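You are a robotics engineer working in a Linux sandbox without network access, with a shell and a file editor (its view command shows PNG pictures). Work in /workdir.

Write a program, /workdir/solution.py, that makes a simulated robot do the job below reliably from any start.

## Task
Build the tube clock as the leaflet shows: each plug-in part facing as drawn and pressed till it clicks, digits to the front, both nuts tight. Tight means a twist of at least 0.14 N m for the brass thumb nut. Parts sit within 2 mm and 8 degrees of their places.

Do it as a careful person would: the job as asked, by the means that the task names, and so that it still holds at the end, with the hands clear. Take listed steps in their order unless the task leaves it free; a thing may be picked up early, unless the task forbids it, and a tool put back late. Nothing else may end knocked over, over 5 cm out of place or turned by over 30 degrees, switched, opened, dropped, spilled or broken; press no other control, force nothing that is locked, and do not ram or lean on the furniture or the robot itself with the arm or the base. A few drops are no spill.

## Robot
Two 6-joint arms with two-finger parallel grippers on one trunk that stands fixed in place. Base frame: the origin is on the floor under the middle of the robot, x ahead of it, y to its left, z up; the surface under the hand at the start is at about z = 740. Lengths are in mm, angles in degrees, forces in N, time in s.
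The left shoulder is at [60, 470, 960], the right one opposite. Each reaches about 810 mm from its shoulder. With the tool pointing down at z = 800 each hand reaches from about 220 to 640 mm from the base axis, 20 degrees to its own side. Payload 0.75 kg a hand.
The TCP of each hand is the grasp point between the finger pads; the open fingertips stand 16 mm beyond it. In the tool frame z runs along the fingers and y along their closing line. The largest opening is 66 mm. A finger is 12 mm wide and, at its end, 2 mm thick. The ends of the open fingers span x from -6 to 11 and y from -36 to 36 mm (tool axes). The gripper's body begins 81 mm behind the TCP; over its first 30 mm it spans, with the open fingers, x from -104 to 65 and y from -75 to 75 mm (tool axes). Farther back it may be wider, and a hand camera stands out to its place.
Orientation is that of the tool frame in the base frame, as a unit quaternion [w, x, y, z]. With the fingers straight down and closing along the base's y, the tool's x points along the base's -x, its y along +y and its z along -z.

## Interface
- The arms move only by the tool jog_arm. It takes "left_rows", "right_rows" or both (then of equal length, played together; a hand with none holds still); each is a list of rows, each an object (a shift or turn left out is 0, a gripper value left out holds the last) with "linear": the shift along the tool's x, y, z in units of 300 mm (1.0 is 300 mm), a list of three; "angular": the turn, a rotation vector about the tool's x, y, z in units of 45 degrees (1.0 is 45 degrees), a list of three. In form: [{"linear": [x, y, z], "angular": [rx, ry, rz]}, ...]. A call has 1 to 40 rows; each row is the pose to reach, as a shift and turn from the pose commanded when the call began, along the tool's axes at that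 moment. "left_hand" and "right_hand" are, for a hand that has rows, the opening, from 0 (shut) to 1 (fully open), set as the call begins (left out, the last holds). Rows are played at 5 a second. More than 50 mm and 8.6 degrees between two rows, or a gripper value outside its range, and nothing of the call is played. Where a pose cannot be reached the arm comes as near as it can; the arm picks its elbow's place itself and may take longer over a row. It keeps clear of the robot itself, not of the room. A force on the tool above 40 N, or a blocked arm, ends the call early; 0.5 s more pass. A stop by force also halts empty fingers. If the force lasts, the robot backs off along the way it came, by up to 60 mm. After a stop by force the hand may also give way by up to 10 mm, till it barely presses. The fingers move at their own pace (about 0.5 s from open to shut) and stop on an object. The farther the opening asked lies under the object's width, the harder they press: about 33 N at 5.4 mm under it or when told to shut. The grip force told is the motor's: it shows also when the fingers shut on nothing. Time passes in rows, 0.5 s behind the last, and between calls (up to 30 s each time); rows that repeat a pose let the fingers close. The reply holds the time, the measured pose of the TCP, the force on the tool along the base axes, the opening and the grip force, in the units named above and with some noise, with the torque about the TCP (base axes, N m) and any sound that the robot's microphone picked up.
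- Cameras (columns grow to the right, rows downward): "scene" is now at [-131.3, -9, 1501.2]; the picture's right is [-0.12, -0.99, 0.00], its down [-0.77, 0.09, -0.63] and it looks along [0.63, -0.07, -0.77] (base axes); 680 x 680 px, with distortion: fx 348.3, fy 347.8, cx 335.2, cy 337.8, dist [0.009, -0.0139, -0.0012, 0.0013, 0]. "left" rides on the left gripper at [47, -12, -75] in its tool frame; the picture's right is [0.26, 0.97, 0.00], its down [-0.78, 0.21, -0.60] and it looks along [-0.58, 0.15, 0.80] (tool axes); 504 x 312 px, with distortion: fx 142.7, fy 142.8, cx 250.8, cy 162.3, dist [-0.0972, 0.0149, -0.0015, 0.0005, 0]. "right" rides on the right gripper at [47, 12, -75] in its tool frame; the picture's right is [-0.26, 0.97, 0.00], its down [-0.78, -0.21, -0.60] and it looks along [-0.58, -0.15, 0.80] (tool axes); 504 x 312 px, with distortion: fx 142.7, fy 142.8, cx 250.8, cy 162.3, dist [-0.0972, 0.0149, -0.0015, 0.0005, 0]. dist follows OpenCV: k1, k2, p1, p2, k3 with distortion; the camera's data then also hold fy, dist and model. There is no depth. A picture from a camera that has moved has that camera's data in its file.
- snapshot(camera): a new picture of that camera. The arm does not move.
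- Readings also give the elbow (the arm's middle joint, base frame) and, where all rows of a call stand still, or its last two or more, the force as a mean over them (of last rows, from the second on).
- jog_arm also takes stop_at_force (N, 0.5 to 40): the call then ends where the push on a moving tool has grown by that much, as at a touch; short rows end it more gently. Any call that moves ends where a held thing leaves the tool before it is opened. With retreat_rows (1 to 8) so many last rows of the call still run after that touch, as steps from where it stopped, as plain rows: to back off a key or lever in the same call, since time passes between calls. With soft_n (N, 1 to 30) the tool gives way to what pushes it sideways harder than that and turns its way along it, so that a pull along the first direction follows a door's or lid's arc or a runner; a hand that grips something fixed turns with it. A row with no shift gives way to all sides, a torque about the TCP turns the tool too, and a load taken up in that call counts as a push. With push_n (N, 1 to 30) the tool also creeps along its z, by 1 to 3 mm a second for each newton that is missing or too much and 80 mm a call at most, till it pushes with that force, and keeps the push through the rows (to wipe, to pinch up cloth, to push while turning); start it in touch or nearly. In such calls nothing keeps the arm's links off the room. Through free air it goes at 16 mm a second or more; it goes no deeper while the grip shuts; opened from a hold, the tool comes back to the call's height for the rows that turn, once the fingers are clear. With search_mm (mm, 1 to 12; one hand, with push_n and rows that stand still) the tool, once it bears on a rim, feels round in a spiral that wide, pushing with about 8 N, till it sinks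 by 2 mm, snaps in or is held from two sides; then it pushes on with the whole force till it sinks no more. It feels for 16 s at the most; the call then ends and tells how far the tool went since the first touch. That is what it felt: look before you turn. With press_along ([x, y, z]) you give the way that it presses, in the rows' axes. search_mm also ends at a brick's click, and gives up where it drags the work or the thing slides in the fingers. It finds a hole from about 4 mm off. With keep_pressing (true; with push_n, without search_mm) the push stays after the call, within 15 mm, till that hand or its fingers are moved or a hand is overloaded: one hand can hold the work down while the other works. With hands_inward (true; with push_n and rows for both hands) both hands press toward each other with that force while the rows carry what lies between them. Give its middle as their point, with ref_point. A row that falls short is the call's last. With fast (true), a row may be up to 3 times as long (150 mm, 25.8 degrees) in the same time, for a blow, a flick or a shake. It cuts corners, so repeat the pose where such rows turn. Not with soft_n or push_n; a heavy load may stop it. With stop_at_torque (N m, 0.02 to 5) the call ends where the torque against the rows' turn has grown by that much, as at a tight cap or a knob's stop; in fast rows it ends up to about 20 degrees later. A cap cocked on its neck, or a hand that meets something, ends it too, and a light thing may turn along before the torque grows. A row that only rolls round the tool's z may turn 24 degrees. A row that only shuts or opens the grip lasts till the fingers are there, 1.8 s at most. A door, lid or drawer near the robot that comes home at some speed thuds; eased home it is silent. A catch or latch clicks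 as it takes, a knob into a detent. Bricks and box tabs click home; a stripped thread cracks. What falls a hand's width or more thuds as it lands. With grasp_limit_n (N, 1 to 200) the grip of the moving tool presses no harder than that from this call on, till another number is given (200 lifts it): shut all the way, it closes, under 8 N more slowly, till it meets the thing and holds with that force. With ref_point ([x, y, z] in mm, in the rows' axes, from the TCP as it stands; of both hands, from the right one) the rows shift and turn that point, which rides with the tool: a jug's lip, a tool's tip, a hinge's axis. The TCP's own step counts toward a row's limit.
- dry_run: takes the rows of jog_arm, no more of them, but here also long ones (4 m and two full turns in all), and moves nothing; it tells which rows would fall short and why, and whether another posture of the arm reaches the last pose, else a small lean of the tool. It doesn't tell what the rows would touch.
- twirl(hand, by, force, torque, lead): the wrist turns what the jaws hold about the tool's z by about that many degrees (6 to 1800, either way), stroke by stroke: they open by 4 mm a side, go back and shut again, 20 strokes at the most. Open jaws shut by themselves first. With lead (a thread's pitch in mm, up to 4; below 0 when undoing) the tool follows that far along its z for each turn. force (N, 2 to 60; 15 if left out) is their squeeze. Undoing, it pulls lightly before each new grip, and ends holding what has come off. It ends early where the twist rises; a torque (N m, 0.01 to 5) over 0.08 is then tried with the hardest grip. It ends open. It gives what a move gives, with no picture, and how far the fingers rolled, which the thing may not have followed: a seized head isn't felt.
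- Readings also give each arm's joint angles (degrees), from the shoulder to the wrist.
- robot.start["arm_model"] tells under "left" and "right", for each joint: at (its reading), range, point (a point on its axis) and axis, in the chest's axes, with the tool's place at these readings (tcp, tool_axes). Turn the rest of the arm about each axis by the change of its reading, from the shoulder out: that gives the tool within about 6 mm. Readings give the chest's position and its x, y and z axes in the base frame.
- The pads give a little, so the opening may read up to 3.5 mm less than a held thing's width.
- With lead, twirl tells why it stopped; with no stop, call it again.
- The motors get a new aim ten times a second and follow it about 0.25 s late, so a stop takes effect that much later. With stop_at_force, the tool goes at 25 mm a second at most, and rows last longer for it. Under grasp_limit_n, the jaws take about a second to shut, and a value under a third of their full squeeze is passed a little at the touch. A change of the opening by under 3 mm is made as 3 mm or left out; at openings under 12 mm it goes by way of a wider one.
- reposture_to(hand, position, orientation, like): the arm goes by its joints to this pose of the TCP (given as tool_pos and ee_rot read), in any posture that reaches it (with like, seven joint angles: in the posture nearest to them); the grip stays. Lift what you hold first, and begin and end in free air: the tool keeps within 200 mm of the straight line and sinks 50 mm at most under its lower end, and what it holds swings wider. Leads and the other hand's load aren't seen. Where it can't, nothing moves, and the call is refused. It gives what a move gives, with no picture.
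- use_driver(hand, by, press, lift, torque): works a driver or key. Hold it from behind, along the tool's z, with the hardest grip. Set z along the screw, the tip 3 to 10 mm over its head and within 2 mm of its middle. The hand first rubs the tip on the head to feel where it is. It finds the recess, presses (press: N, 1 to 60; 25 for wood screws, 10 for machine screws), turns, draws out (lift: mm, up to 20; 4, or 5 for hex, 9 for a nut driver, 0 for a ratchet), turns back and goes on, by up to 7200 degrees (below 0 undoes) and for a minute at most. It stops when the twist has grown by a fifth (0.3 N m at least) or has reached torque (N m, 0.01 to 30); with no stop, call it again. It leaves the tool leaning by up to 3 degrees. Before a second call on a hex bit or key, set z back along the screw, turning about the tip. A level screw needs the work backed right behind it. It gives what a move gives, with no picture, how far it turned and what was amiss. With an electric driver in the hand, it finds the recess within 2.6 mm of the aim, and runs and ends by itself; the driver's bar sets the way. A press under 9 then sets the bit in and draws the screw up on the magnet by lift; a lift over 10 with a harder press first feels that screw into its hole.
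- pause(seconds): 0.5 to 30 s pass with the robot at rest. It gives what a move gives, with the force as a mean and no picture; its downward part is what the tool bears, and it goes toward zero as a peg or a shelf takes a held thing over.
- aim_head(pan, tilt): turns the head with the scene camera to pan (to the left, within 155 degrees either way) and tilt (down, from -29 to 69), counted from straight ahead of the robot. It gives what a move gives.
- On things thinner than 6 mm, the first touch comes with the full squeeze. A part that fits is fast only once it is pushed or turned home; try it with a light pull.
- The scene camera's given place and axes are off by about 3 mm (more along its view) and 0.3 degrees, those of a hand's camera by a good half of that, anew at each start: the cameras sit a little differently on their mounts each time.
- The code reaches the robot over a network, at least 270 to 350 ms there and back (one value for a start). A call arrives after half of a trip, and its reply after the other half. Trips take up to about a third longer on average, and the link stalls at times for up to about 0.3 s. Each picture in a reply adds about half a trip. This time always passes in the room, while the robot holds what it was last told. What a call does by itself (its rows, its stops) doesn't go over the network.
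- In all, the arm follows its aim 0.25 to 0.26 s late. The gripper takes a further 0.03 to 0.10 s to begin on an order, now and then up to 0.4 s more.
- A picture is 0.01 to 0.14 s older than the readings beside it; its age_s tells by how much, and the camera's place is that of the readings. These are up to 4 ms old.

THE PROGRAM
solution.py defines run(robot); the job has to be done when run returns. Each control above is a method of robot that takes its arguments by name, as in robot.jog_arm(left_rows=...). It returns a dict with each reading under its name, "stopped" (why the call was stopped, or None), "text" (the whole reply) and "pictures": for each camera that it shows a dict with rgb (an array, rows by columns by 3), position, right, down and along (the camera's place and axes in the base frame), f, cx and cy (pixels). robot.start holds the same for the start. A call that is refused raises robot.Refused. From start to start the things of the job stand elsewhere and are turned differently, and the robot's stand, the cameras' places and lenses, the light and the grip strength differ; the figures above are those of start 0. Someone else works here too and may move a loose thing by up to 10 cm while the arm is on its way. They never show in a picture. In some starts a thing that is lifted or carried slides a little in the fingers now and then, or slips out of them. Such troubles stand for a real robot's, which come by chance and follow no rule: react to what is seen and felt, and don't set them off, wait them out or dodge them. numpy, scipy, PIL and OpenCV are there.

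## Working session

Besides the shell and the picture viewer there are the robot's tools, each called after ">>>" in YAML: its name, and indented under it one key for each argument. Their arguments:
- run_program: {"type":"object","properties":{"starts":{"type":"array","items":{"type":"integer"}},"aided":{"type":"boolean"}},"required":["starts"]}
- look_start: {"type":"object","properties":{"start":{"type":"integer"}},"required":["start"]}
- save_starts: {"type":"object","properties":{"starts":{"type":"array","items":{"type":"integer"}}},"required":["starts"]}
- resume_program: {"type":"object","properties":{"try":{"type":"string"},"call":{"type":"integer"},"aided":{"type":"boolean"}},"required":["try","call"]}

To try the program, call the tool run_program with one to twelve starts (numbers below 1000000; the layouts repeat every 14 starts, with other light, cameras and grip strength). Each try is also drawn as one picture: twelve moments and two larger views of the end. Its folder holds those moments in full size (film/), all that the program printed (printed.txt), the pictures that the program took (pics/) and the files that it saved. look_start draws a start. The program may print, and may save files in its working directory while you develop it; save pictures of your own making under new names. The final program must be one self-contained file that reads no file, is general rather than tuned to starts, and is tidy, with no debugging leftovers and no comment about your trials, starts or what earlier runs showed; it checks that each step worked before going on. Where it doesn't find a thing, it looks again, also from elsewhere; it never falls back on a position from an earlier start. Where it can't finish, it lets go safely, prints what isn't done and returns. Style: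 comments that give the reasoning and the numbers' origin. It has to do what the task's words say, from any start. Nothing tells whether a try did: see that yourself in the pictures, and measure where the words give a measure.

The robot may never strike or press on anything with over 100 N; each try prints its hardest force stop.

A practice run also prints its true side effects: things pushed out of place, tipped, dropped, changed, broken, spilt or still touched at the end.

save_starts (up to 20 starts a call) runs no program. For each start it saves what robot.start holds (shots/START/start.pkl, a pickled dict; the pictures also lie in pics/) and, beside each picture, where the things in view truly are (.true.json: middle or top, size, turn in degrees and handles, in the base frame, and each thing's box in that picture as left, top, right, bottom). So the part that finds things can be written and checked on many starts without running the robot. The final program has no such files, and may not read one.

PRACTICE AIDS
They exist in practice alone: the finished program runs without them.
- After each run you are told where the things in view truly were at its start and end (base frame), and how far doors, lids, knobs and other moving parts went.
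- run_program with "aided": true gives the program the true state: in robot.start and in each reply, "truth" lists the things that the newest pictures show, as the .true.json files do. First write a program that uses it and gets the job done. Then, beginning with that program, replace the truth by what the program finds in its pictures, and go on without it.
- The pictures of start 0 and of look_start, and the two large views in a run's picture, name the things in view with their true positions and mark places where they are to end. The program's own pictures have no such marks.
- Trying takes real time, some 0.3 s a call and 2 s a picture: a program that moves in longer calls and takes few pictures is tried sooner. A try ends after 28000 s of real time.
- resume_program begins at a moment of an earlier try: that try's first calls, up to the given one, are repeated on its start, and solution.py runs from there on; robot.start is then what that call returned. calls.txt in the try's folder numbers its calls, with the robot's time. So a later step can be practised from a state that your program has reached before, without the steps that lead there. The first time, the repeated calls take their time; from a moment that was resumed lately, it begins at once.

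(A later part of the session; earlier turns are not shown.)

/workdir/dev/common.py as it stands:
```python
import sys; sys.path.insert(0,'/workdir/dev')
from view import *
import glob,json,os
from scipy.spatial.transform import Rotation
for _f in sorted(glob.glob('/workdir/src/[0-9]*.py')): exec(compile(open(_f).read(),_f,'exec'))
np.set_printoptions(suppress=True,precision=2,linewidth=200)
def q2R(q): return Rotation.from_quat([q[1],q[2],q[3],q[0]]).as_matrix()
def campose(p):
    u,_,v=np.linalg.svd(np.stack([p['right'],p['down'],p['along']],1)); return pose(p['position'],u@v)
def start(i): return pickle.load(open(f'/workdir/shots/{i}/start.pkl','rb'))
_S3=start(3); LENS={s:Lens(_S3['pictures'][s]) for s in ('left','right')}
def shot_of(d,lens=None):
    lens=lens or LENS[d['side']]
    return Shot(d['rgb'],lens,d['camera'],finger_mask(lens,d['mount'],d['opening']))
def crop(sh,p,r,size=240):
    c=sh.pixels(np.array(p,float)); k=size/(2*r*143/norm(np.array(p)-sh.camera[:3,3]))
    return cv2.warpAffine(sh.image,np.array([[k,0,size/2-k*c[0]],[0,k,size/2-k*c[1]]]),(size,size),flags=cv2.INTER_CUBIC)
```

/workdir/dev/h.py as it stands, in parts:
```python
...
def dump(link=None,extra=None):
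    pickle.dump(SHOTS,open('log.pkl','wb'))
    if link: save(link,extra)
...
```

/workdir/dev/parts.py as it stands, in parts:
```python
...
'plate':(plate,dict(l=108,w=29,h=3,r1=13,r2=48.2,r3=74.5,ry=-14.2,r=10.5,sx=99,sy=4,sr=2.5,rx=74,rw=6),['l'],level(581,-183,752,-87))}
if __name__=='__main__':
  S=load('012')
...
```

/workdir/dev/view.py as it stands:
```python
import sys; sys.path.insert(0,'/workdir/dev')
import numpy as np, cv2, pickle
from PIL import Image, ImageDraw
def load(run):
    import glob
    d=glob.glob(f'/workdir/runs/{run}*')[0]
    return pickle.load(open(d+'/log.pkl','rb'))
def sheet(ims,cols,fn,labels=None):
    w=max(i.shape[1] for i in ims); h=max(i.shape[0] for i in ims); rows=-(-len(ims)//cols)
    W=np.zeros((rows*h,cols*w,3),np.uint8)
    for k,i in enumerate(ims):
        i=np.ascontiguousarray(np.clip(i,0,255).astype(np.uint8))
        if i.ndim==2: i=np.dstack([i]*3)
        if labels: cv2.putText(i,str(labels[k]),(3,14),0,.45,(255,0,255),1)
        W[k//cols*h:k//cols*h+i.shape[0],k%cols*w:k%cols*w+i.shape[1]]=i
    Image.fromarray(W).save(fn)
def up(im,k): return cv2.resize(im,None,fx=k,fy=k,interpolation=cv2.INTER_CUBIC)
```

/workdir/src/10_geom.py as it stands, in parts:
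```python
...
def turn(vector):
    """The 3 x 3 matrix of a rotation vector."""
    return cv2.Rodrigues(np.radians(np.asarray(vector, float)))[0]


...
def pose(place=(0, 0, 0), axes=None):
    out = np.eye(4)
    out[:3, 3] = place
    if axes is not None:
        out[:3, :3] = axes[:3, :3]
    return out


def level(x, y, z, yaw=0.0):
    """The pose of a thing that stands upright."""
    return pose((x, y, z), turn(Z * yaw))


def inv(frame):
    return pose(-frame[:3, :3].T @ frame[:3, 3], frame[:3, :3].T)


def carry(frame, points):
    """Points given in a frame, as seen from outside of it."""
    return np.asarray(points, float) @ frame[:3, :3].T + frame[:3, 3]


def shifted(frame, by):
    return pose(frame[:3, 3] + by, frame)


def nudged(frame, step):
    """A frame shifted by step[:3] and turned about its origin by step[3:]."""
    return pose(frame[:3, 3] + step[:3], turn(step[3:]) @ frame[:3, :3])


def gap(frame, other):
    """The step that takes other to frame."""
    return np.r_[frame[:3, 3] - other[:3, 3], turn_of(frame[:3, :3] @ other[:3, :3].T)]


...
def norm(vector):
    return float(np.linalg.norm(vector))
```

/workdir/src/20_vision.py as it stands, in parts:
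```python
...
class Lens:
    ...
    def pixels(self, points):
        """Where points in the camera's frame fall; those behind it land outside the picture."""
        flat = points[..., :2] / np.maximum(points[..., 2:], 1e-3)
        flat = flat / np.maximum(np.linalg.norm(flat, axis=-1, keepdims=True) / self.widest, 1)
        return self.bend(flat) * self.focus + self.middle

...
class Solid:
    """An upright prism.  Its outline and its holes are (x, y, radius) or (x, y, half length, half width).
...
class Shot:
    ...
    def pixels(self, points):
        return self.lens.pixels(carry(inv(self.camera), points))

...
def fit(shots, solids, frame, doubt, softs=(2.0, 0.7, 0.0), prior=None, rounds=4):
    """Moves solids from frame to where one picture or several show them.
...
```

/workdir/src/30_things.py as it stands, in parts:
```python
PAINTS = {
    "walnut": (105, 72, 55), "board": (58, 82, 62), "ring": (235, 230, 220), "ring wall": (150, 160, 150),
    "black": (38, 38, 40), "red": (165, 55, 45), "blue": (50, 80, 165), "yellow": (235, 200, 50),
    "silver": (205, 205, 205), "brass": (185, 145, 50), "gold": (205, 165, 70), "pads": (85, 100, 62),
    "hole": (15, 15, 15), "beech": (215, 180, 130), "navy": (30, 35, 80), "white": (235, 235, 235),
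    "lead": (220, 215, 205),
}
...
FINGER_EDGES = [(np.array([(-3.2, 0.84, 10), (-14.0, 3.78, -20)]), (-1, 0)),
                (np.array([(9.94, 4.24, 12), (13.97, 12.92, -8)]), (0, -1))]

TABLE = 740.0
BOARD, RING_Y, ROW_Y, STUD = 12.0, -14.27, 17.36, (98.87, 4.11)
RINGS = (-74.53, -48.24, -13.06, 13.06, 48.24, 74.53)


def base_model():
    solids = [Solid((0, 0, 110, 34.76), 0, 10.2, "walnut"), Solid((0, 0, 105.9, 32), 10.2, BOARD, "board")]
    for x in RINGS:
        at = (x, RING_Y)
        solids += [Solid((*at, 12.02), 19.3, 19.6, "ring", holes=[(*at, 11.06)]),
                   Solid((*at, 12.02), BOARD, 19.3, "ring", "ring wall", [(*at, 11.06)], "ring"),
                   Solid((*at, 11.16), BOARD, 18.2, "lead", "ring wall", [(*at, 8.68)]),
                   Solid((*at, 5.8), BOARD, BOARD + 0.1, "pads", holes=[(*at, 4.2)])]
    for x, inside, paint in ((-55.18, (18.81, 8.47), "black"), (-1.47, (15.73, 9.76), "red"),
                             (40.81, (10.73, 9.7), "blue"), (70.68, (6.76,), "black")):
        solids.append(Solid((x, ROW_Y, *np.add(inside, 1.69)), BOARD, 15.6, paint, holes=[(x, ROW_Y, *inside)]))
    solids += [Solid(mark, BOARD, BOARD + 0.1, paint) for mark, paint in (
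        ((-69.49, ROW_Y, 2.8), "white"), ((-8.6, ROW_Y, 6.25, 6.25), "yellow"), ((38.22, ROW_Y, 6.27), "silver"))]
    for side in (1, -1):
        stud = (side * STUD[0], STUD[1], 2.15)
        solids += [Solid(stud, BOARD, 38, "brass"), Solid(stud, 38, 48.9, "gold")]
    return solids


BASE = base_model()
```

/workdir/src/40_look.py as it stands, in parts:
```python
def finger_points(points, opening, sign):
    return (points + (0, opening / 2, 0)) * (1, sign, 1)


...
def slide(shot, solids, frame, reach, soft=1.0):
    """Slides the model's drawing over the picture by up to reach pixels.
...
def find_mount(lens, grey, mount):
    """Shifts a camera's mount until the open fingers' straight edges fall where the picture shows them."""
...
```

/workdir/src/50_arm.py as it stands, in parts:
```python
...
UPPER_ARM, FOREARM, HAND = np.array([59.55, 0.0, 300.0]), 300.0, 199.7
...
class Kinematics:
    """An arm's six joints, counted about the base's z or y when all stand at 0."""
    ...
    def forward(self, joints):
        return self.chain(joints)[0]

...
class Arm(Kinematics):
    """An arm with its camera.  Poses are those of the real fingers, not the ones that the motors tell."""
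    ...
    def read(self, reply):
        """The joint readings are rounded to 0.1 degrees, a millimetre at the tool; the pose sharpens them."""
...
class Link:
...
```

```bash
cd /workdir; python - <<'EOF'
s=open('src/30_things.py').read()
s=s[:s.index('TABLE = 740.0')]
s=s.replace('"lead": (220, 215, 205),','"lead": (220, 215, 205), "legs": (110, 110, 110), "print": (90, 90, 90), "grey": (60, 60, 62),\n    "orange": (190, 105, 50), "mica": (200, 190, 175),')
s+='''TABLE = 740.0
BOARD, RING_Y, ROW_Y, STUD_X, STUD_Y = 12.0, -14.0, 17.2, 98.0, 4.0
RINGS = (-74.0, -48.0, -13.0, 13.0, 48.0, 74.0)


def base_model():
    solids = [Solid((0, 0, 109.3, 34.5), 0, 10, "walnut"), Solid((0, 0, 105.1, 31.7), 10, BOARD, "board")]
    for x in RINGS:
        at = (x, RING_Y)
        solids += [Solid((*at, 11.95), 19.1, 19.4, "ring", holes=[(*at, 10.7)]),
                   Solid((*at, 11.95), BOARD, 19.1, "ring", "ring wall", [(*at, 10.7)], "ring"),
                   Solid((*at, 10.8), BOARD, 18, "lead", "ring wall", [(*at, 8.55)]),
                   Solid((*at, 5.8), BOARD, BOARD + 0.1, "pads", holes=[(*at, 4.2)])]
    for x, inside, paint in ((-55, (18.65, 8.5), "black"), (-2, (15.65, 9.7), "red"),
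                             (40.1, (10.7, 9.7), "blue"), (70, (6.75,), "black")):
        solids.append(Solid((x, ROW_Y, *np.add(inside, 1.6)), BOARD, 15.6, paint, holes=[(x, ROW_Y, *inside)]))
    solids += [Solid(mark, BOARD, BOARD + 0.1, paint) for mark, paint in (
        ((-69, ROW_Y, 2.8), "white"), ((-8.85, ROW_Y, 6.2, 6.2), "yellow"), ((37.7, ROW_Y, 6.2), "silver"))]
    for side in (1, -1):
        stud = (side * STUD_X, STUD_Y, 2.0)
        solids += [Solid(stud, BOARD, 38, "brass"), Solid(stud, 38, 48.1, "gold")]
    return solids


BASE = base_model()
CHIP = [Solid((0, 0, 18, 6.7), 1.7, 7.9, "black"), Solid((0, 0, 18, 7.85), 0.2, 5.2, "legs", holes=[(0, 0, 30, 6.65)]),
        Solid((-14.8, 0, 2.55), 7.9, 8, "white"), Solid((3.15, 0, 11.9, 2.3), 7.9, 8, "print")]
RED = [Solid((0, 0, 15, 9), 0, 5, "black"), Solid((0, 0, 15, 9), 5, 6.9, "red"),
       Solid((-7.25, 0, 6.3, 6.45), 6.9, 14.6, "yellow"), Solid((8.1, 0, 4.4), 6.9, 15.7, "navy"),
       Solid((8.1, 0, 3.85), 15.7, 15.8, "silver")]
BLUE = [Solid((0, 0, 10, 9), 0, 5.2, "black"), Solid((0, 0, 10, 9), 5.2, 7, "blue"),
        Solid((-2.55, 0, 6.3), 7, 10.9, "silver"), Solid((7.4, 0, 1.85, 4.8), 7, 9.3, "grey")]
BUZZER = [Solid((0, 0, 6), 0, 11.9, "black"), Solid((0, 0, 5.5), 11.9, 12, "white")]
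SLEEVE = [Solid((0, 0, 7), 0, 19, "grey", "black", [(0, 0, 3.1)], "hole"), Solid((0, 0, 3.2), 0, 3, "hole")]
NUT = [Solid((0, 0, 10.4), 0.4, 12.3, "brass", holes=[(0, 0, 2.6)], inner="hole"), Solid((0, 0, 2.7), 0, 1.5, "hole")]
PLATE = [Solid((0, 0, 108, 29), 0, 2.8, "gold", holes=[(x, RING_Y, 10.5) for x in RINGS]
               + [(side * STUD_X, STUD_Y, 2.55) for side in (1, -1)])]
RAILS = [Solid((side * 74, 0, 6, 25), -12, 0, "beech") for side in (1, -1)]

'''
open('src/30_things.py','w').write(s)
EOF
cd dev; export OMP_NUM_THREADS=1 OPENBLAS_NUM_THREADS=1; cat > ba1.py <<'EOF'
from common import *
M={'controller chip':(CHIP,level(601,-464,740,-64)),'red power module':(RED,level(513,-164,740,82)),'blue timer module':(BLUE,level(401,-186,740,-144)),'round buzzer':(BUZZER,level(660,-221,740,0)),'black sleeve':(SLEEVE,level(402,-107,740,0)),'brass thumb nut':(NUT,level(591,-337,740,0)),'plate':(PLATE+RAILS,level(581,-183,752,-87)),'base':(BASE,level(342,34,740,-97)),'cal':(BASE,level(342,34,740,-97))}
out=[]
for d in load('011')+load('012'):
    if d['tag'] not in M: continue
    S,F0=M[d['tag']]; sh=shot_of(d); big=len(S)>20
    G=F0 if big else shifted(F0,(0,0,-4))
    s,F=slide(sh,S,G,30 if d['tag']=='cal' else 10,1.)
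    m=fit(sh,S,F if big else pose(F[:3,3],F0),[10,10,10,5,5,5] if big else [6,6,6,1,1,2],(3,1.5,.7,0) if big else (2,1,0),prior=G,rounds=5)
    print(d['tag'],round(m.score,2),gap(m.frame,F0),np.sqrt(np.diag(np.linalg.inv(m.sure))))
    if m.score>.55: out.append(dict(side=d['side'],tag='base' if big else d['tag'],joints=d['joints'],seen=inv(sh.camera)@m.frame,sure=m.sure,F0=F0,mount=d['mount']))
pickle.dump(out,open('ba.pkl','wb'))
EOF
time python ba1.py | cut -c1-130 | awk 'NR%3==0'
```

```text
cal 0.87 [ 3.74  0.05  0.96 -1.22 -0.88 -4.1 ] [0.03 0.01 0.04 0.04 0.11 0.01]
cal 0.9 [ 0.73  0.95  2.77 -0.07  0.04  0.02] [0.03 0.02 0.03 0.03 0.05 0.02]
cal 0.79 [ 0.38  0.01  1.93 -0.56  0.01  0.11] [0.03 0.01 0.04 0.04 0.11 0.01]
cal 0.81 [-7.32 -4.33  7.53 -2.32  2.72  0.98] [0.04 0.01 0.04 0.04 0.12 0.01]
cal 0.85 [ 0.18 -1.42  2.24 -0.4  -0.52 -0.41] [0.03 0.02 0.05 0.04 0.06 0.02]
cal 0.88 [-1.52 -1.21  2.62 -0.19  0.22 -0.51] [0.03 0.01 0.03 0.03 0.06 0.02]
controller chip 0.76 [-0.55  1.66 -5.17 -0.21  0.37  0.51] [0.1  0.3  0.35 0.5  0.59 0.16]
controller chip 0.78 [ 0.71 -0.68 -6.65 -0.95 -0.32  0.52] [0.15 0.2  0.2  0.28 0.42 0.09]
red power module 0.87 [-1.14  1.3  -4.44  0.28  1.01 -0.29] [0.06 0.11 0.12 0.18 0.22 0.15]
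red power module 0.85 [-0.33  1.2  -4.21  0.59  0.19  0.01] [0.05 0.04 0.07 0.16 0.13 0.12]
blue timer module 0.69 [-0.85  0.05 -3.02 -0.28  0.58  0.3 ] [0.06 0.07 0.07 0.24 0.27 0.27]
blue timer module 0.87 [-1.42 -0.43 -3.01 -0.35  0.8   0.25] [0.05 0.07 0.07 0.19 0.18 0.15]
round buzzer 0.97 [ 0.59  3.66 -8.09  0.76 -0.55  1.65] [0.17 0.21 0.27 0.35 0.37 0.79]
round buzzer 0.97 [ 3.07  2.49 -7.34  0.22 -1.51  1.61] [0.28 0.1  0.21 0.32 0.34 0.95]
black sleeve 0.96 [-0.66  1.62 -5.47 -0.37  0.19  4.66] [0.09 0.17 0.13 0.31 0.2  0.69]
black sleeve 0.87 [-1.02  1.14 -3.86 -0.01 -0.13 -0.25] [0.05 0.06 0.15 0.18 0.18 0.54]
brass thumb nut 0.87 [-0.53  1.38 -4.62 -0.04 -0.44 -0.21] [0.35 0.25 0.25 0.41 0.4  0.88]
brass thumb nut 0.85 [ 0.08  1.18 -3.7  -0.32 -0.49  4.87] [0.1  0.27 0.16 0.31 0.35 0.77]
plate 0.42 [-2.23  1.83 -3.4  -0.04  0.53  0.41] [0.06 0.02 0.13 0.08 0.1  0.04]
plate 0.58 [-1.1   1.59 -4.06 -0.21  0.44  0.27] [0.02 0.02 0.03 0.02 0.04 0.02]
plate 0.57 [-0.83  1.03 -3.65 -0.22 -0.02  0.29] [0.03 0.01 0.05 0.03 0.05 0.02]
base 0.89 [-0.16  0.6   1.41  0.04 -0.19  0.22] [0.02 0.01 0.02 0.02 0.05 0.01]
base 0.88 [ 0.51  1.1   0.67 -0.37  0.42  0.43] [0.04 0.04 0.06 0.04 0.03 0.02]
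base 0.87 [ 0.19  1.51  1.3  -0.25  0.66  0.56] [0.02 0.01 0.02 0.02 0.03 0.01]
base 0.87 [-2.04  0.16  1.67  0.22  0.82 -0.34] [0.04 0.03 0.03 0.03 0.04 0.03]
base 0.82 [-0.16  0.62  1.57 -0.25 -0.68  0.05] [0.02 0.01 0.03 0.02 0.05 0.01]
base 0.82 [-0.48  1.01  1.03 -0.18 -0.29  0.01] [0.02 0.01 0.02 0.02 0.05 0.01]
real	0m28.608s
user	0m24.806s
sys	0m0.448s
```

```bash
cd /workdir/dev; export OMP_NUM_THREADS=1 OPENBLAS_NUM_THREADS=1; cat > ba2.py <<'EOF'
from common import *
D=pickle.load(open('ba.pkl','rb'))
SHO={'left':(60,470,960),'right':(60,-470,960)}
def torque(K,q):
    axes,place,lines=np.eye(3),K.shoulder,[]
    for angle,axis,link in zip(q,(Z,Y,Y,Z,Y,Z),(0*Z,UPPER_ARM,FOREARM*Z,0*Z,0*Z,HAND*Z)):
        lines.append((axes@axis,place)); axes=axes@turn(axis*angle); place=place+axes@link
    T=pose(place,axes); pt=[l[1] for l in lines]
    masses=[(1,(pt[1]+pt[2])/2,.8),(2,(pt[2]+pt[3])/2,.8),(5,carry(T,[8,0,-115]),.8)]
    return np.array([sum(np.cross(c-pt[j],-Z*m*9.81)@lines[j][0]/1000 for k,c,m in masses if k>=j) for j in range(6)])
size=dict(off=6,bend=6,foot=6,sag=6,sgn=6,gain=6,link=3,scale=8,cyc=12); pri=dict(off=3,bend=np.r_[1.5,1.5,1.5,.3,.3,.3],foot=np.r_[3,3,3,1,1,1],sag=1,sgn=1,gain=.02,link=2,scale=.02,cyc=1)
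def run(side,use):
    V=[d for d in D if d['side']==side]; K=Kinematics(SHO[side]); G=[torque(K,d['joints']) for d in V]; tags=sorted({d['tag'] for d in V}); mount=V[-1]['mount']
    W=[np.linalg.inv(np.linalg.cholesky(np.linalg.inv(d['sure'])*4+np.diag([.3,.3,.3,.1,.1,.1])**2)) for d in V]
    def unpack(x):
        o={};i=3*len(tags)
        for n in size:
            if n in use: o[n]=x[i:i+size[n]]*pri[n]; i+=size[n]
            else: o[n]=np.zeros(size[n])
        return o
    def res(x,raw=False):
        o=unpack(x); R=[]
        for d,g,w in zip(V,G,W):
            q=d['joints']; k=tags.index(d['tag'])
            T=K.forward(q+o['off']+o['sag']*g+o['sgn']*np.tanh(g/.03)+o['gain']*(q-[45,30,80,0,60,0])+o['cyc'][:6]*np.sin(np.radians(q))+o['cyc'][6:]*np.cos(np.radians(q)))
            Ft=pose(K.shoulder); T=nudged(Ft,o['foot'])@inv(Ft)@T@pose(o['bend'][:3],turn(o['bend'][3:]))
            S=d['seen'].copy(); S[:3,3]*=1+(o['scale'][k] if d['tag'] not in('base','plate') else 0)
            e=gap(T@mount@S,nudged(d['F0'],np.r_[x[3*k:3*k+2]*.4,0,0,0,x[3*k+2]*.4]))
            R.append(e if raw else w@e)
        return np.array(R) if raw else np.r_[np.concatenate(R),x]
    r=least_squares(res,np.zeros(3*len(tags)+sum(size[k] for k in use)),loss='soft_l1',f_scale=2,max_nfev=15); o=unpack(r.x); R=res(r.x,True)
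    b=np.array([d['tag']=='base' for d in V])
    print(side,use,'cost',round(r.cost),'rms',R[:,:3].std(0),R[b,3:].std(0)); print('    ',{k:o[k]*(100 if k in('scale','gain') else 1) for k in use})
    return V,R
if __name__=='__main__':
  side=sys.argv[1]
  for use in (['off','bend','scale'],['off','bend','scale','foot'],['off','bend','scale','foot','sag'],['off','bend','scale','foot','sgn'],['off','bend','scale','foot','gain'],['off','bend','scale','foot','cyc']): V,R=run(side,use)
EOF
(python ba2.py left > o1.txt 2>&1 &) ; timeout 570 python ba2.py right; cat o1.txt
```

```text
right ['off', 'bend', 'scale'] cost 604 rms [0.36 0.5  1.61] [0.16 0.4  0.07]
     {'off': array([-0.65, -0.15,  0.59,  1.71, -0.5 , -4.82]), 'bend': array([-2.26,  0.21, -0.7 , -0.17, -0.13, -0.04]), 'scale': array([-0.  , -3.54, -2.24, -2.1 , -4.35, -0.  , -2.74, -5.79])}
right ['off', 'bend', 'scale', 'foot'] cost 356 rms [0.35 0.48 0.75] [0.2  0.38 0.07]
     {'off': array([-0.53,  0.31,  0.43,  1.94, -0.55, -4.8 ]), 'bend': array([-2.27,  0.42, -1.55, -0.29, -0.08, -0.04]), 'scale': array([-0.  , -3.76, -2.15, -0.41, -2.39, -0.  , -2.04, -4.22]), 'foot': array([-2.46, -0.94, -2.36, -0.05, -0.76, -0.06])}
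right ['off', 'bend', 'scale', 'foot', 'sag'] cost 346 rms [0.33 0.45 0.72] [0.2  0.38 0.08]
     {'off': array([-0.54,  0.34,  0.12,  1.93, -0.6 , -4.79]), 'bend': array([-2.21,  0.42, -1.34, -0.28, -0.11, -0.04]), 'scale': array([-0.  , -3.73, -2.17, -0.39, -2.5 ,  0.  , -2.01, -4.27]), 'foot': array([-2.13, -0.74, -3.04, -0.02, -0.78, -0.06]), 'sag': array([-0.  , -0.03,  0.17,  0.21, -0.29,  0.03])}
right ['off', 'bend', 'scale', 'foot', 'sgn'] cost 355 rms [0.34 0.47 0.75] [0.2  0.38 0.07]
     {'off': array([-0.53,  0.26,  0.42,  1.94, -0.56, -4.79]), 'bend': array([-2.25,  0.42, -1.44, -0.29, -0.09, -0.04]), 'scale': array([ 0.  , -3.76, -2.17, -0.43, -2.43,  0.  , -2.05, -4.21]), 'foot': array([-2.39, -0.89, -2.33, -0.04, -0.77, -0.06]), 'sgn': array([ 0.  ,  0.03,  0.05,  0.02, -0.01,  0.01])}
right ['off', 'bend', 'scale', 'foot', 'gain'] cost 341 rms [0.35 0.43 0.71] [0.19 0.38 0.11]
     {'off': array([-0.49,  0.38,  0.62,  1.93, -0.64, -4.82]), 'bend': array([-2.15,  0.42, -0.85, -0.28, -0.14, -0.04]), 'scale': array([ 0.  , -3.71, -2.2 , -0.51, -2.78,  0.  , -1.95, -4.27]), 'foot': array([-1.86, -0.87, -1.88,  0.07, -0.83, -0.05]), 'gain': array([ 0.28, -0.51, -0.43, -0.17, -0.31,  0.04])}
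right ['off', 'bend', 'scale', 'foot', 'cyc'] cost 341 rms [0.34 0.43 0.72] [0.19 0.38 0.11]
     {'off': array([-0.49,  0.42,  0.72,  1.93, -0.64, -4.82]), 'bend': array([-2.13,  0.43, -0.74, -0.27, -0.15, -0.04]), 'scale': array([-0.  , -3.67, -2.17, -0.55, -2.82,  0.  , -1.94, -4.26]), 'foot': array([-1.92, -0.92, -1.36,  0.07, -0.83, -0.05]), 'cyc': array([ 0.1 , -0.27, -0.19, -0.13, -0.13,  0.05, -0.12,  0.2 ,  0.22,  0.  ,  0.18, -0.03])}
left ['off', 'bend', 'scale'] cost 118 rms [0.32 0.45 0.41] [0.13 0.38 0.12]
     {'off': array([-0.96,  1.21, -0.77,  3.11,  0.44, -0.95]), 'bend': array([-0.11,  0.18, -0.29, -0.19, -0.35, -0.01]), 'scale': array([0., 0., 0., 0., 0., 0., 0., 0.])}
left ['off', 'bend', 'scale', 'foot'] cost 70 rms [0.18 0.22 0.24] [0.11 0.39 0.09]
     {'off': array([-1.  ,  0.72, -0.47,  3.08,  0.59, -1.  ]), 'bend': array([-0.42,  0.28, -1.43, -0.16, -0.31, -0.01]), 'scale': array([0., 0., 0., 0., 0., 0., 0., 0.]), 'foot': array([ 1.44, -1.52, -5.37, -0.  , -0.26, -0.11])}
left ['off', 'bend', 'scale', 'foot', 'sag'] cost 69 rms [0.17 0.21 0.25] [0.11 0.39 0.08]
     {'off': array([-1.01,  0.51, -0.37,  3.08,  0.63, -1.02]), 'bend': array([-0.48,  0.3 , -1.71, -0.16, -0.3 , -0.01]), 'scale': array([0., 0., 0., 0., 0., 0., 0., 0.]), 'foot': array([ 1.48, -1.45, -5.93,  0.13, -0.17, -0.11]), 'sag': array([ 0.  ,  0.  , -0.04, -0.19, -0.16,  0.36])}
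left ['off', 'bend', 'scale', 'foot', 'sgn'] cost 70 rms [0.18 0.22 0.24] [0.11 0.39 0.08]
     {'off': array([-1.  ,  0.61, -0.41,  3.08,  0.58, -0.99]), 'bend': array([-0.43,  0.28, -1.5 , -0.16, -0.32, -0.01]), 'scale': array([0., 0., 0., 0., 0., 0., 0., 0.]), 'foot': array([ 1.45, -1.59, -5.41,  0.03, -0.24, -0.11]), 'sgn': array([ 0.  ,  0.07, -0.05, -0.01, -0.01,  0.06])}
left ['off', 'bend', 'scale', 'foot', 'gain'] cost 67 rms [0.18 0.2  0.24] [0.11 0.39 0.08]
     {'off': array([-0.73,  0.79, -0.46,  3.08,  0.65, -1.04]), 'bend': array([-0.43,  0.31, -1.09, -0.17, -0.28, -0.01]), 'scale': array([0., 0., 0., 0., 0., 0., 0., 0.]), 'foot': array([ 1.67, -1.53, -5.78, -0.16, -0.35, -0.08]), 'gain': array([ 0.32,  0.36,  0.31, -0.04,  0.25,  0.  ])}
left ['off', 'bend', 'scale', 'foot', 'cyc'] cost 66 rms [0.18 0.19 0.24] [0.11 0.39 0.08]
     {'off': array([-1.  ,  0.89, -0.63,  3.16,  0.83, -1.04]), 'bend': array([-0.44,  0.28, -1.2 , -0.18, -0.27, -0.01]), 'scale': array([ 0., -0., -0., -0.,  0., -0.,  0.,  0.]), 'foot': array([ 1.66, -1.47, -6.  , -0.18, -0.37, -0.11]), 'cyc': array([ 0.13,  0.16,  0.2 , -0.  , -0.07, -0.02,  0.13, -0.2 , -0.18, -0.08, -0.24, -0.04])}
```

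```bash
cd /workdir/dev; export OMP_NUM_THREADS=1 OPENBLAS_NUM_THREADS=1; cat > gam.py <<'EOF'
from common import *
# edge profiles across the finger's straight edge, dark against bright
def profile(rgb,lens,mount,sign,k):
    g=rgb.astype('f4').mean(2); (tip,root),outside=FINGER_EDGES[k]
    pts=finger_points(np.linspace(tip,root,60),66,sign); at=lens.pixels(carry(inv(mount),pts))
    yy,xx=np.mgrid[:g.shape[0],:g.shape[1]]; P=np.stack([xx,yy],-1).reshape(-1,2)
    from scipy.spatial import cKDTree
    d,j=cKDTree(at).query(P,distance_upper_bound=8); ok=(j>2)&(j<57)
    t=at[np.clip(j[ok]+1,0,59)]-at[j[ok]-1]; n=t[:,::-1]*(1,-1); n/=np.linalg.norm(n,axis=1)[:,None]
    s=((P[ok]-at[j[ok]])*n).sum(1); v=g.ravel()[ok]
    if v[s>0].mean()<v[s<0].mean(): s=-s
    return s,v
from scipy.special import erf
for i in range(14):
  st=start(i)
  for side in ('left','right'):
    class R: start=st
    a=Arm(Link(R),side); rgb=st['pictures'][side]['rgb']; m=find_mount(a.lens,rgb.mean(2).astype('f4'),a.told_mount); best=None
    for sign in (1,-1):
      for k in (0,1):
        s,v=profile(rgb,a.lens,m,sign,k); ok=abs(s)<6; s,v=s[ok],v[ok]
        def f(x): return (x[0]**x[4]+(x[1]**x[4]-x[0]**x[4])*.5*(1+erf((s-x[2])/x[3]/2**.5)))**(1/x[4])-v
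        r=least_squares(f,[max(v[s<-3].mean(),5),v[s>3].mean(),0,1,1.5],bounds=([1,1,-3,.2,.3],[255,256,3,4,4])); q=r.fun.std()/abs(r.x[1]-r.x[0])
        if best is None or q<best[0]: best=q,r.x
    print(i,side,round(best[0],3),best[1])
EOF
python gam.py
```

```text
0 left 0.022 [ 37.66 150.44   0.83   0.79   4.  ]
0 right 0.049 [ 41.15 178.71  -0.17   0.5    0.3 ]
1 left 0.218 [ 25.05 130.49   0.05   0.41   0.3 ]
1 right 0.07 [ 40.99 167.64   0.35   0.41   2.94]
2 left 0.063 [ 45.79 183.19  -0.04   0.51   0.3 ]
2 right 0.049 [ 44.25 182.56  -0.18   0.44   1.31]
3 left 0.025 [ 44.18 158.72   0.11   0.58   1.48]
3 right 0.047 [ 36.21 154.83  -0.23   0.91   0.3 ]
4 left 0.045 [ 39.4  137.07   0.57   0.58   3.81]
4 right 0.052 [ 44.52 159.1    0.18   0.24   4.  ]
5 left 0.048 [ 55.36 163.36  -0.18   0.43   0.3 ]
5 right 0.022 [ 48.58 165.18   0.51   0.89   2.52]
6 left 0.19 [ 34.24 132.03   0.34   0.67   2.04]
6 right 0.039 [ 31.72 151.78   0.51   0.48   4.  ]
7 left 0.027 [ 33.59 157.66   0.66   0.72   4.  ]
7 right 0.042 [ 33.6  141.63   0.48   0.35   4.  ]
8 left 0.09 [ 53.76 144.27  -0.13   0.36   0.3 ]
8 right 0.039 [ 37.19 150.41   0.02   0.46   1.77]
9 left 0.047 [ 34.29 152.35  -0.41   0.29   0.3 ]
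9 right 0.02 [ 39.42 189.76  -0.36   1.13   0.3 ]
10 left 0.062 [ 34.6  134.12   0.82   0.68   4.  ]
10 right 0.033 [ 43.66 190.     0.25   0.55   2.01]
11 left 0.053 [ 32.25 134.52   0.8    0.66   4.  ]
11 right 0.032 [ 28.03 146.82  -0.12   0.46   0.48]
12 left 0.068 [ 43.53 167.79  -0.02   0.41   1.19]
12 right 0.057 [ 39.79 154.     0.19   0.88   2.2 ]
13 left 0.027 [ 43.7  157.44   0.72   0.7    3.78]
13 right 0.026 [ 45.04 171.25   0.31   0.84   2.03]
```

```bash
cd /workdir/dev; export OMP_NUM_THREADS=1 OPENBLAS_NUM_THREADS=1; cat > gam2.py <<'EOF'
from common import *
import common
M={'controller chip':(CHIP,level(601,-464,740,-64)),'red power module':(RED,level(513,-164,740,82)),'blue timer module':(BLUE,level(401,-186,740,-144)),'round buzzer':(BUZZER,level(660,-221,740,0)),'black sleeve':(SLEEVE,level(402,-107,740,0)),'brass thumb nut':(NUT,level(591,-337,740,0)),'base':(BASE,level(342,34,740,-97))}
S=load('012'); P0=dict(PAINTS)
for gam,bl in eval(sys.argv[1]):
    f=lambda x:(np.asarray(x,'f4')/140)**gam*140/gam
    PAINTS.update({k:f(v) for k,v in P0.items()})
    for l in LENS.values(): l.blur=bl
    line=[]
    for tag,(Mo,F0) in M.items():
        G=[];sc=[]
        for d in [d for d in S if d['tag']==tag and d['side']=='right']:
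            sh=shot_of(d); sh.image=f(sh.image); Gs=shifted(F0,(0,1,-4*(tag!='base')))
            s,F=slide(sh,Mo,Gs,6,1.)
            m=fit(sh,Mo,pose(F[:3,3],F0),[6,6,6,.5,.5,1] if tag!='base' else [6,6,6,2,2,2],(2,1,0,0),prior=Gs,rounds=5)
            if m.score>.5: G.append(np.r_[gap(m.frame,F0),m.frame[:3,3]-sh.camera[:3,3]]); sc.append(m.score)
        G=np.array(G); A=np.c_[np.tile(np.eye(3),(len(G),1)),G[:,6:].ravel()]; x=np.linalg.lstsq(A,G[:,:3].ravel(),rcond=None)[0]
        print(gam,bl,tag,len(G),'score %.3f'%np.mean(sc),'mean',G[:,:3].mean(0),'sd',G[:,:6].std(0),'scale %.1f'%(100*x[3]),'z %.1f'%x[2],flush=True)
EOF
(python gam2.py "[(1,.8),(1.6,.8)]" > o1.txt &); python gam2.py "[(2.2,.8),(2.2,1.)]"; sleep 3; cat o1.txt
```

```text
2.2 0.8 controller chip 6 score 0.759 mean [-0.4   0.15 -6.77] sd [1.18 1.47 2.48 0.47 0.85 0.27] scale 2.2 z -4.8
2.2 0.8 red power module 6 score 0.881 mean [-0.29  1.05 -4.78] sd [0.51 0.49 0.5  0.56 0.39 0.33] scale 0.8 z -4.1
2.2 0.8 blue timer module 5 score 0.725 mean [-0.4   0.61 -3.26] sd [0.86 0.39 1.33 0.65 0.63 0.34] scale -0.7 z -3.8
2.2 0.8 round buzzer 5 score 0.960 mean [  3.37   2.65 -11.17] sd [1.14 2.72 1.3  0.52 0.5  0.68] scale 5.8 z -4.8
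2.2 0.8 black sleeve 6 score 0.955 mean [-0.4   0.46 -3.37] sd [0.69 1.   0.28 0.17 0.27 0.53] scale -2.1 z -5.3
2.2 0.8 brass thumb nut 6 score 0.812 mean [-0.99  0.84 -3.15] sd [0.8  1.46 0.74 0.48 0.38 0.97] scale -1.9 z -4.6
2.2 0.8 base 8 score 0.871 mean [-0.19  0.77  1.11] sd [0.52 0.35 0.38 0.18 0.48 0.18] scale -0.3 z 0.8
2.2 1.0 controller chip 6 score 0.790 mean [-0.4   0.36 -6.78] sd [1.08 1.41 2.34 0.32 0.69 0.26] scale 2.3 z -4.7
2.2 1.0 red power module 6 score 0.901 mean [-0.3   1.1  -4.77] sd [0.54 0.51 0.51 0.54 0.35 0.38] scale 0.8 z -4.0
2.2 1.0 blue timer module 5 score 0.759 mean [-0.36  0.65 -3.26] sd [0.82 0.43 1.34 0.51 0.53 0.39] scale -0.6 z -3.7
2.2 1.0 round buzzer 5 score 0.945 mean [  3.78   2.83 -11.5 ] sd [1.29 2.99 1.15 0.14 0.29 0.21] scale 6.3 z -4.6
2.2 1.0 black sleeve 6 score 0.949 mean [-0.36  0.48 -3.29] sd [0.72 0.96 0.33 0.16 0.21 0.57] scale -2.2 z -5.2
2.2 1.0 brass thumb nut 6 score 0.842 mean [-0.94  0.81 -3.14] sd [0.74 1.6  0.83 0.46 0.27 0.69] scale -2.0 z -4.7
2.2 1.0 base 8 score 0.871 mean [-0.15  0.8   1.03] sd [0.54 0.33 0.42 0.2  0.53 0.2 ] scale -0.2 z 0.8
1 0.8 controller chip 6 score 0.728 mean [-0.23  0.87 -5.57] sd [0.39 0.7  0.4  0.3  0.79 0.42] scale 0.9 z -4.7
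1 0.8 red power module 6 score 0.869 mean [-0.23  0.93 -4.12] sd [0.53 0.28 0.28 0.35 0.38 0.15] scale 0.3 z -3.9
1 0.8 blue timer module 6 score 0.766 mean [-0.79  0.07 -3.03] sd [0.4  0.29 0.12 0.33 0.37 0.3 ] scale -0.4 z -3.3
1 0.8 round buzzer 5 score 0.972 mean [ 1.51  2.05 -8.08] sd [0.96 1.36 0.37 0.4  0.37 0.76] scale 3.1 z -4.8
1 0.8 black sleeve 6 score 0.911 mean [-0.7   1.17 -4.91] sd [0.31 0.26 0.72 0.48 0.37 1.36] scale 0.3 z -4.6
1 0.8 brass thumb nut 6 score 0.816 mean [-0.64  1.25 -3.55] sd [0.5  0.45 0.4  0.52 0.35 0.95] scale -0.6 z -4.0
1 0.8 base 8 score 0.860 mean [-0.27  0.79  1.17] sd [0.45 0.38 0.29 0.12 0.42 0.16] scale -0.4 z 0.7
1.6 0.8 controller chip 6 score 0.757 mean [-0.27  0.41 -6.3 ] sd [0.85 1.2  1.49 0.43 0.79 0.24] scale 1.7 z -4.8
1.6 0.8 red power module 6 score 0.888 mean [-0.26  0.98 -4.3 ] sd [0.49 0.27 0.13 0.52 0.24 0.26] scale 0.3 z -4.1
1.6 0.8 blue timer module 6 score 0.735 mean [-0.58  0.21 -2.95] sd [0.54 0.29 0.54 0.56 0.39 0.25] scale -0.8 z -3.6
1.6 0.8 round buzzer 5 score 0.966 mean [ 1.7   2.04 -8.81] sd [0.76 1.61 0.98 0.56 0.34 0.69] scale 3.6 z -5.0
1.6 0.8 black sleeve 6 score 0.945 mean [-0.56  0.81 -4.11] sd [0.38 0.42 0.51 0.36 0.31 1.04] scale -0.9 z -4.9
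1.6 0.8 brass thumb nut 6 score 0.829 mean [-0.87  1.04 -3.24] sd [0.67 1.02 0.39 0.46 0.45 0.95] scale -1.4 z -4.4
1.6 0.8 base 8 score 0.888 mean [-0.24  0.78  1.16] sd [0.47 0.37 0.31 0.14 0.46 0.16] scale -0.3 z 0.7
```

```bash
cd /workdir/dev; export OMP_NUM_THREADS=1 OPENBLAS_NUM_THREADS=1; sed -i "s/size=dict(off=6,/size=dict(bz=1,off=6,/; s/pri=dict(off=3,/pri=dict(bz=10,off=3,/; s/np.r_\[x\[3\*k:3\*k+2\]\*.4,0,0,0/np.r_[x[3*k:3*k+2]*.4,o['bz'][0]*(d['tag']=='base'),0,0/" ba2.py; sed -i "s/  for use in .*/  for use in (['off','bend','scale','bz'],['off','bend','scale','foot','bz'],['off','bend','scale','bz','sag']): V,R=run(side,use)/" ba2.py; (python ba2.py left > o1.txt 2>&1 &) ; python ba2.py right; cat o1.txt; python -c "
from common import *
S=load('012'); ims=[]
for i in (53,54,57,46):
    sh=shot_of(S[i]); B=level(342,34,740,-97); m=fit(sh,BASE,B,[3,3,3,1,1,1]); 
    a=np.clip(m.image/255,0,1)**.7*255; b=np.clip(m.drawn/255,0,1)**.7*255
    k=min(700/a.shape[1],330/a.shape[0]); ims+=[cv2.resize(x,None,fx=k,fy=k,interpolation=cv2.INTER_CUBIC) for x in (a,b)]
sheet(ims,2,'/workdir/v/a.png')
"
```

```text
right ['off', 'bend', 'scale', 'bz'] cost 223 rms [0.33 0.32 0.44] [0.15 0.38 0.08]
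     {'off': array([-0.67, -0.32,  0.7 ,  1.77, -0.48, -4.81]), 'bend': array([-1.91,  0.45, -2.02, -0.13, -0.23, -0.04]), 'scale': array([ 0.  , -1.57, -0.04,  0.07, -2.29,  0.  , -0.73, -4.07]), 'bz': array([4.82])}
right ['off', 'bend', 'scale', 'foot', 'bz'] cost 194 rms [0.32 0.31 0.45] [0.15 0.36 0.07]
     {'off': array([-0.51,  0.16,  0.47,  1.81, -0.51, -4.83]), 'bend': array([-1.95,  0.47, -2.06, -0.17, -0.19, -0.04]), 'scale': array([-0.  , -1.79, -0.23,  0.04, -2.38,  0.  , -0.76, -3.86]), 'foot': array([-0.97, -1.66,  0.04,  0.14, -0.33, -0.06]), 'bz': array([4.15])}
right ['off', 'bend', 'scale', 'bz', 'sag'] cost 215 rms [0.33 0.32 0.44] [0.15 0.35 0.08]
     {'off': array([-0.67, -0.36,  0.72,  1.78, -0.48, -4.79]), 'bend': array([-1.96,  0.44, -2.62, -0.12, -0.2 , -0.04]), 'scale': array([ 0.  , -1.42,  0.25,  0.21, -2.08, -0.  , -0.62, -3.99]), 'bz': array([4.96]), 'sag': array([-0.  ,  0.01, -0.03, -0.29, -0.27, -0.24])}
left ['off', 'bend', 'scale', 'bz'] cost 85 rms [0.2  0.28 0.23] [0.11 0.39 0.09]
     {'off': array([-0.95,  0.67, -0.55,  3.14,  0.61, -0.95]), 'bend': array([-0.41,  0.24, -1.31, -0.18, -0.3 , -0.01]), 'scale': array([0., 0., 0., 0., 0., 0., 0., 0.]), 'bz': array([4.81])}
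left ['off', 'bend', 'scale', 'foot', 'bz'] cost 69 rms [0.18 0.22 0.24] [0.1  0.39 0.09]
     {'off': array([-1.  ,  0.71, -0.47,  3.08,  0.59, -1.  ]), 'bend': array([-0.43,  0.28, -1.46, -0.16, -0.31, -0.01]), 'scale': array([0., 0., 0., 0., 0., 0., 0., 0.]), 'foot': array([ 1.44, -1.52, -0.44, -0.01, -0.26, -0.11]), 'bz': array([5.06])}
left ['off', 'bend', 'scale', 'bz', 'sag'] cost 82 rms [0.2  0.26 0.24] [0.12 0.39 0.09]
     {'off': array([-0.99,  0.88, -0.57,  3.16,  0.66, -1.  ]), 'bend': array([-0.48,  0.27, -1.77, -0.19, -0.28, -0.01]), 'scale': array([0., 0., 0., 0., 0., 0., 0., 0.]), 'bz': array([5.02]), 'sag': array([-0.  , -0.01, -0.05, -0.31, -0.1 ,  0.38])}
```

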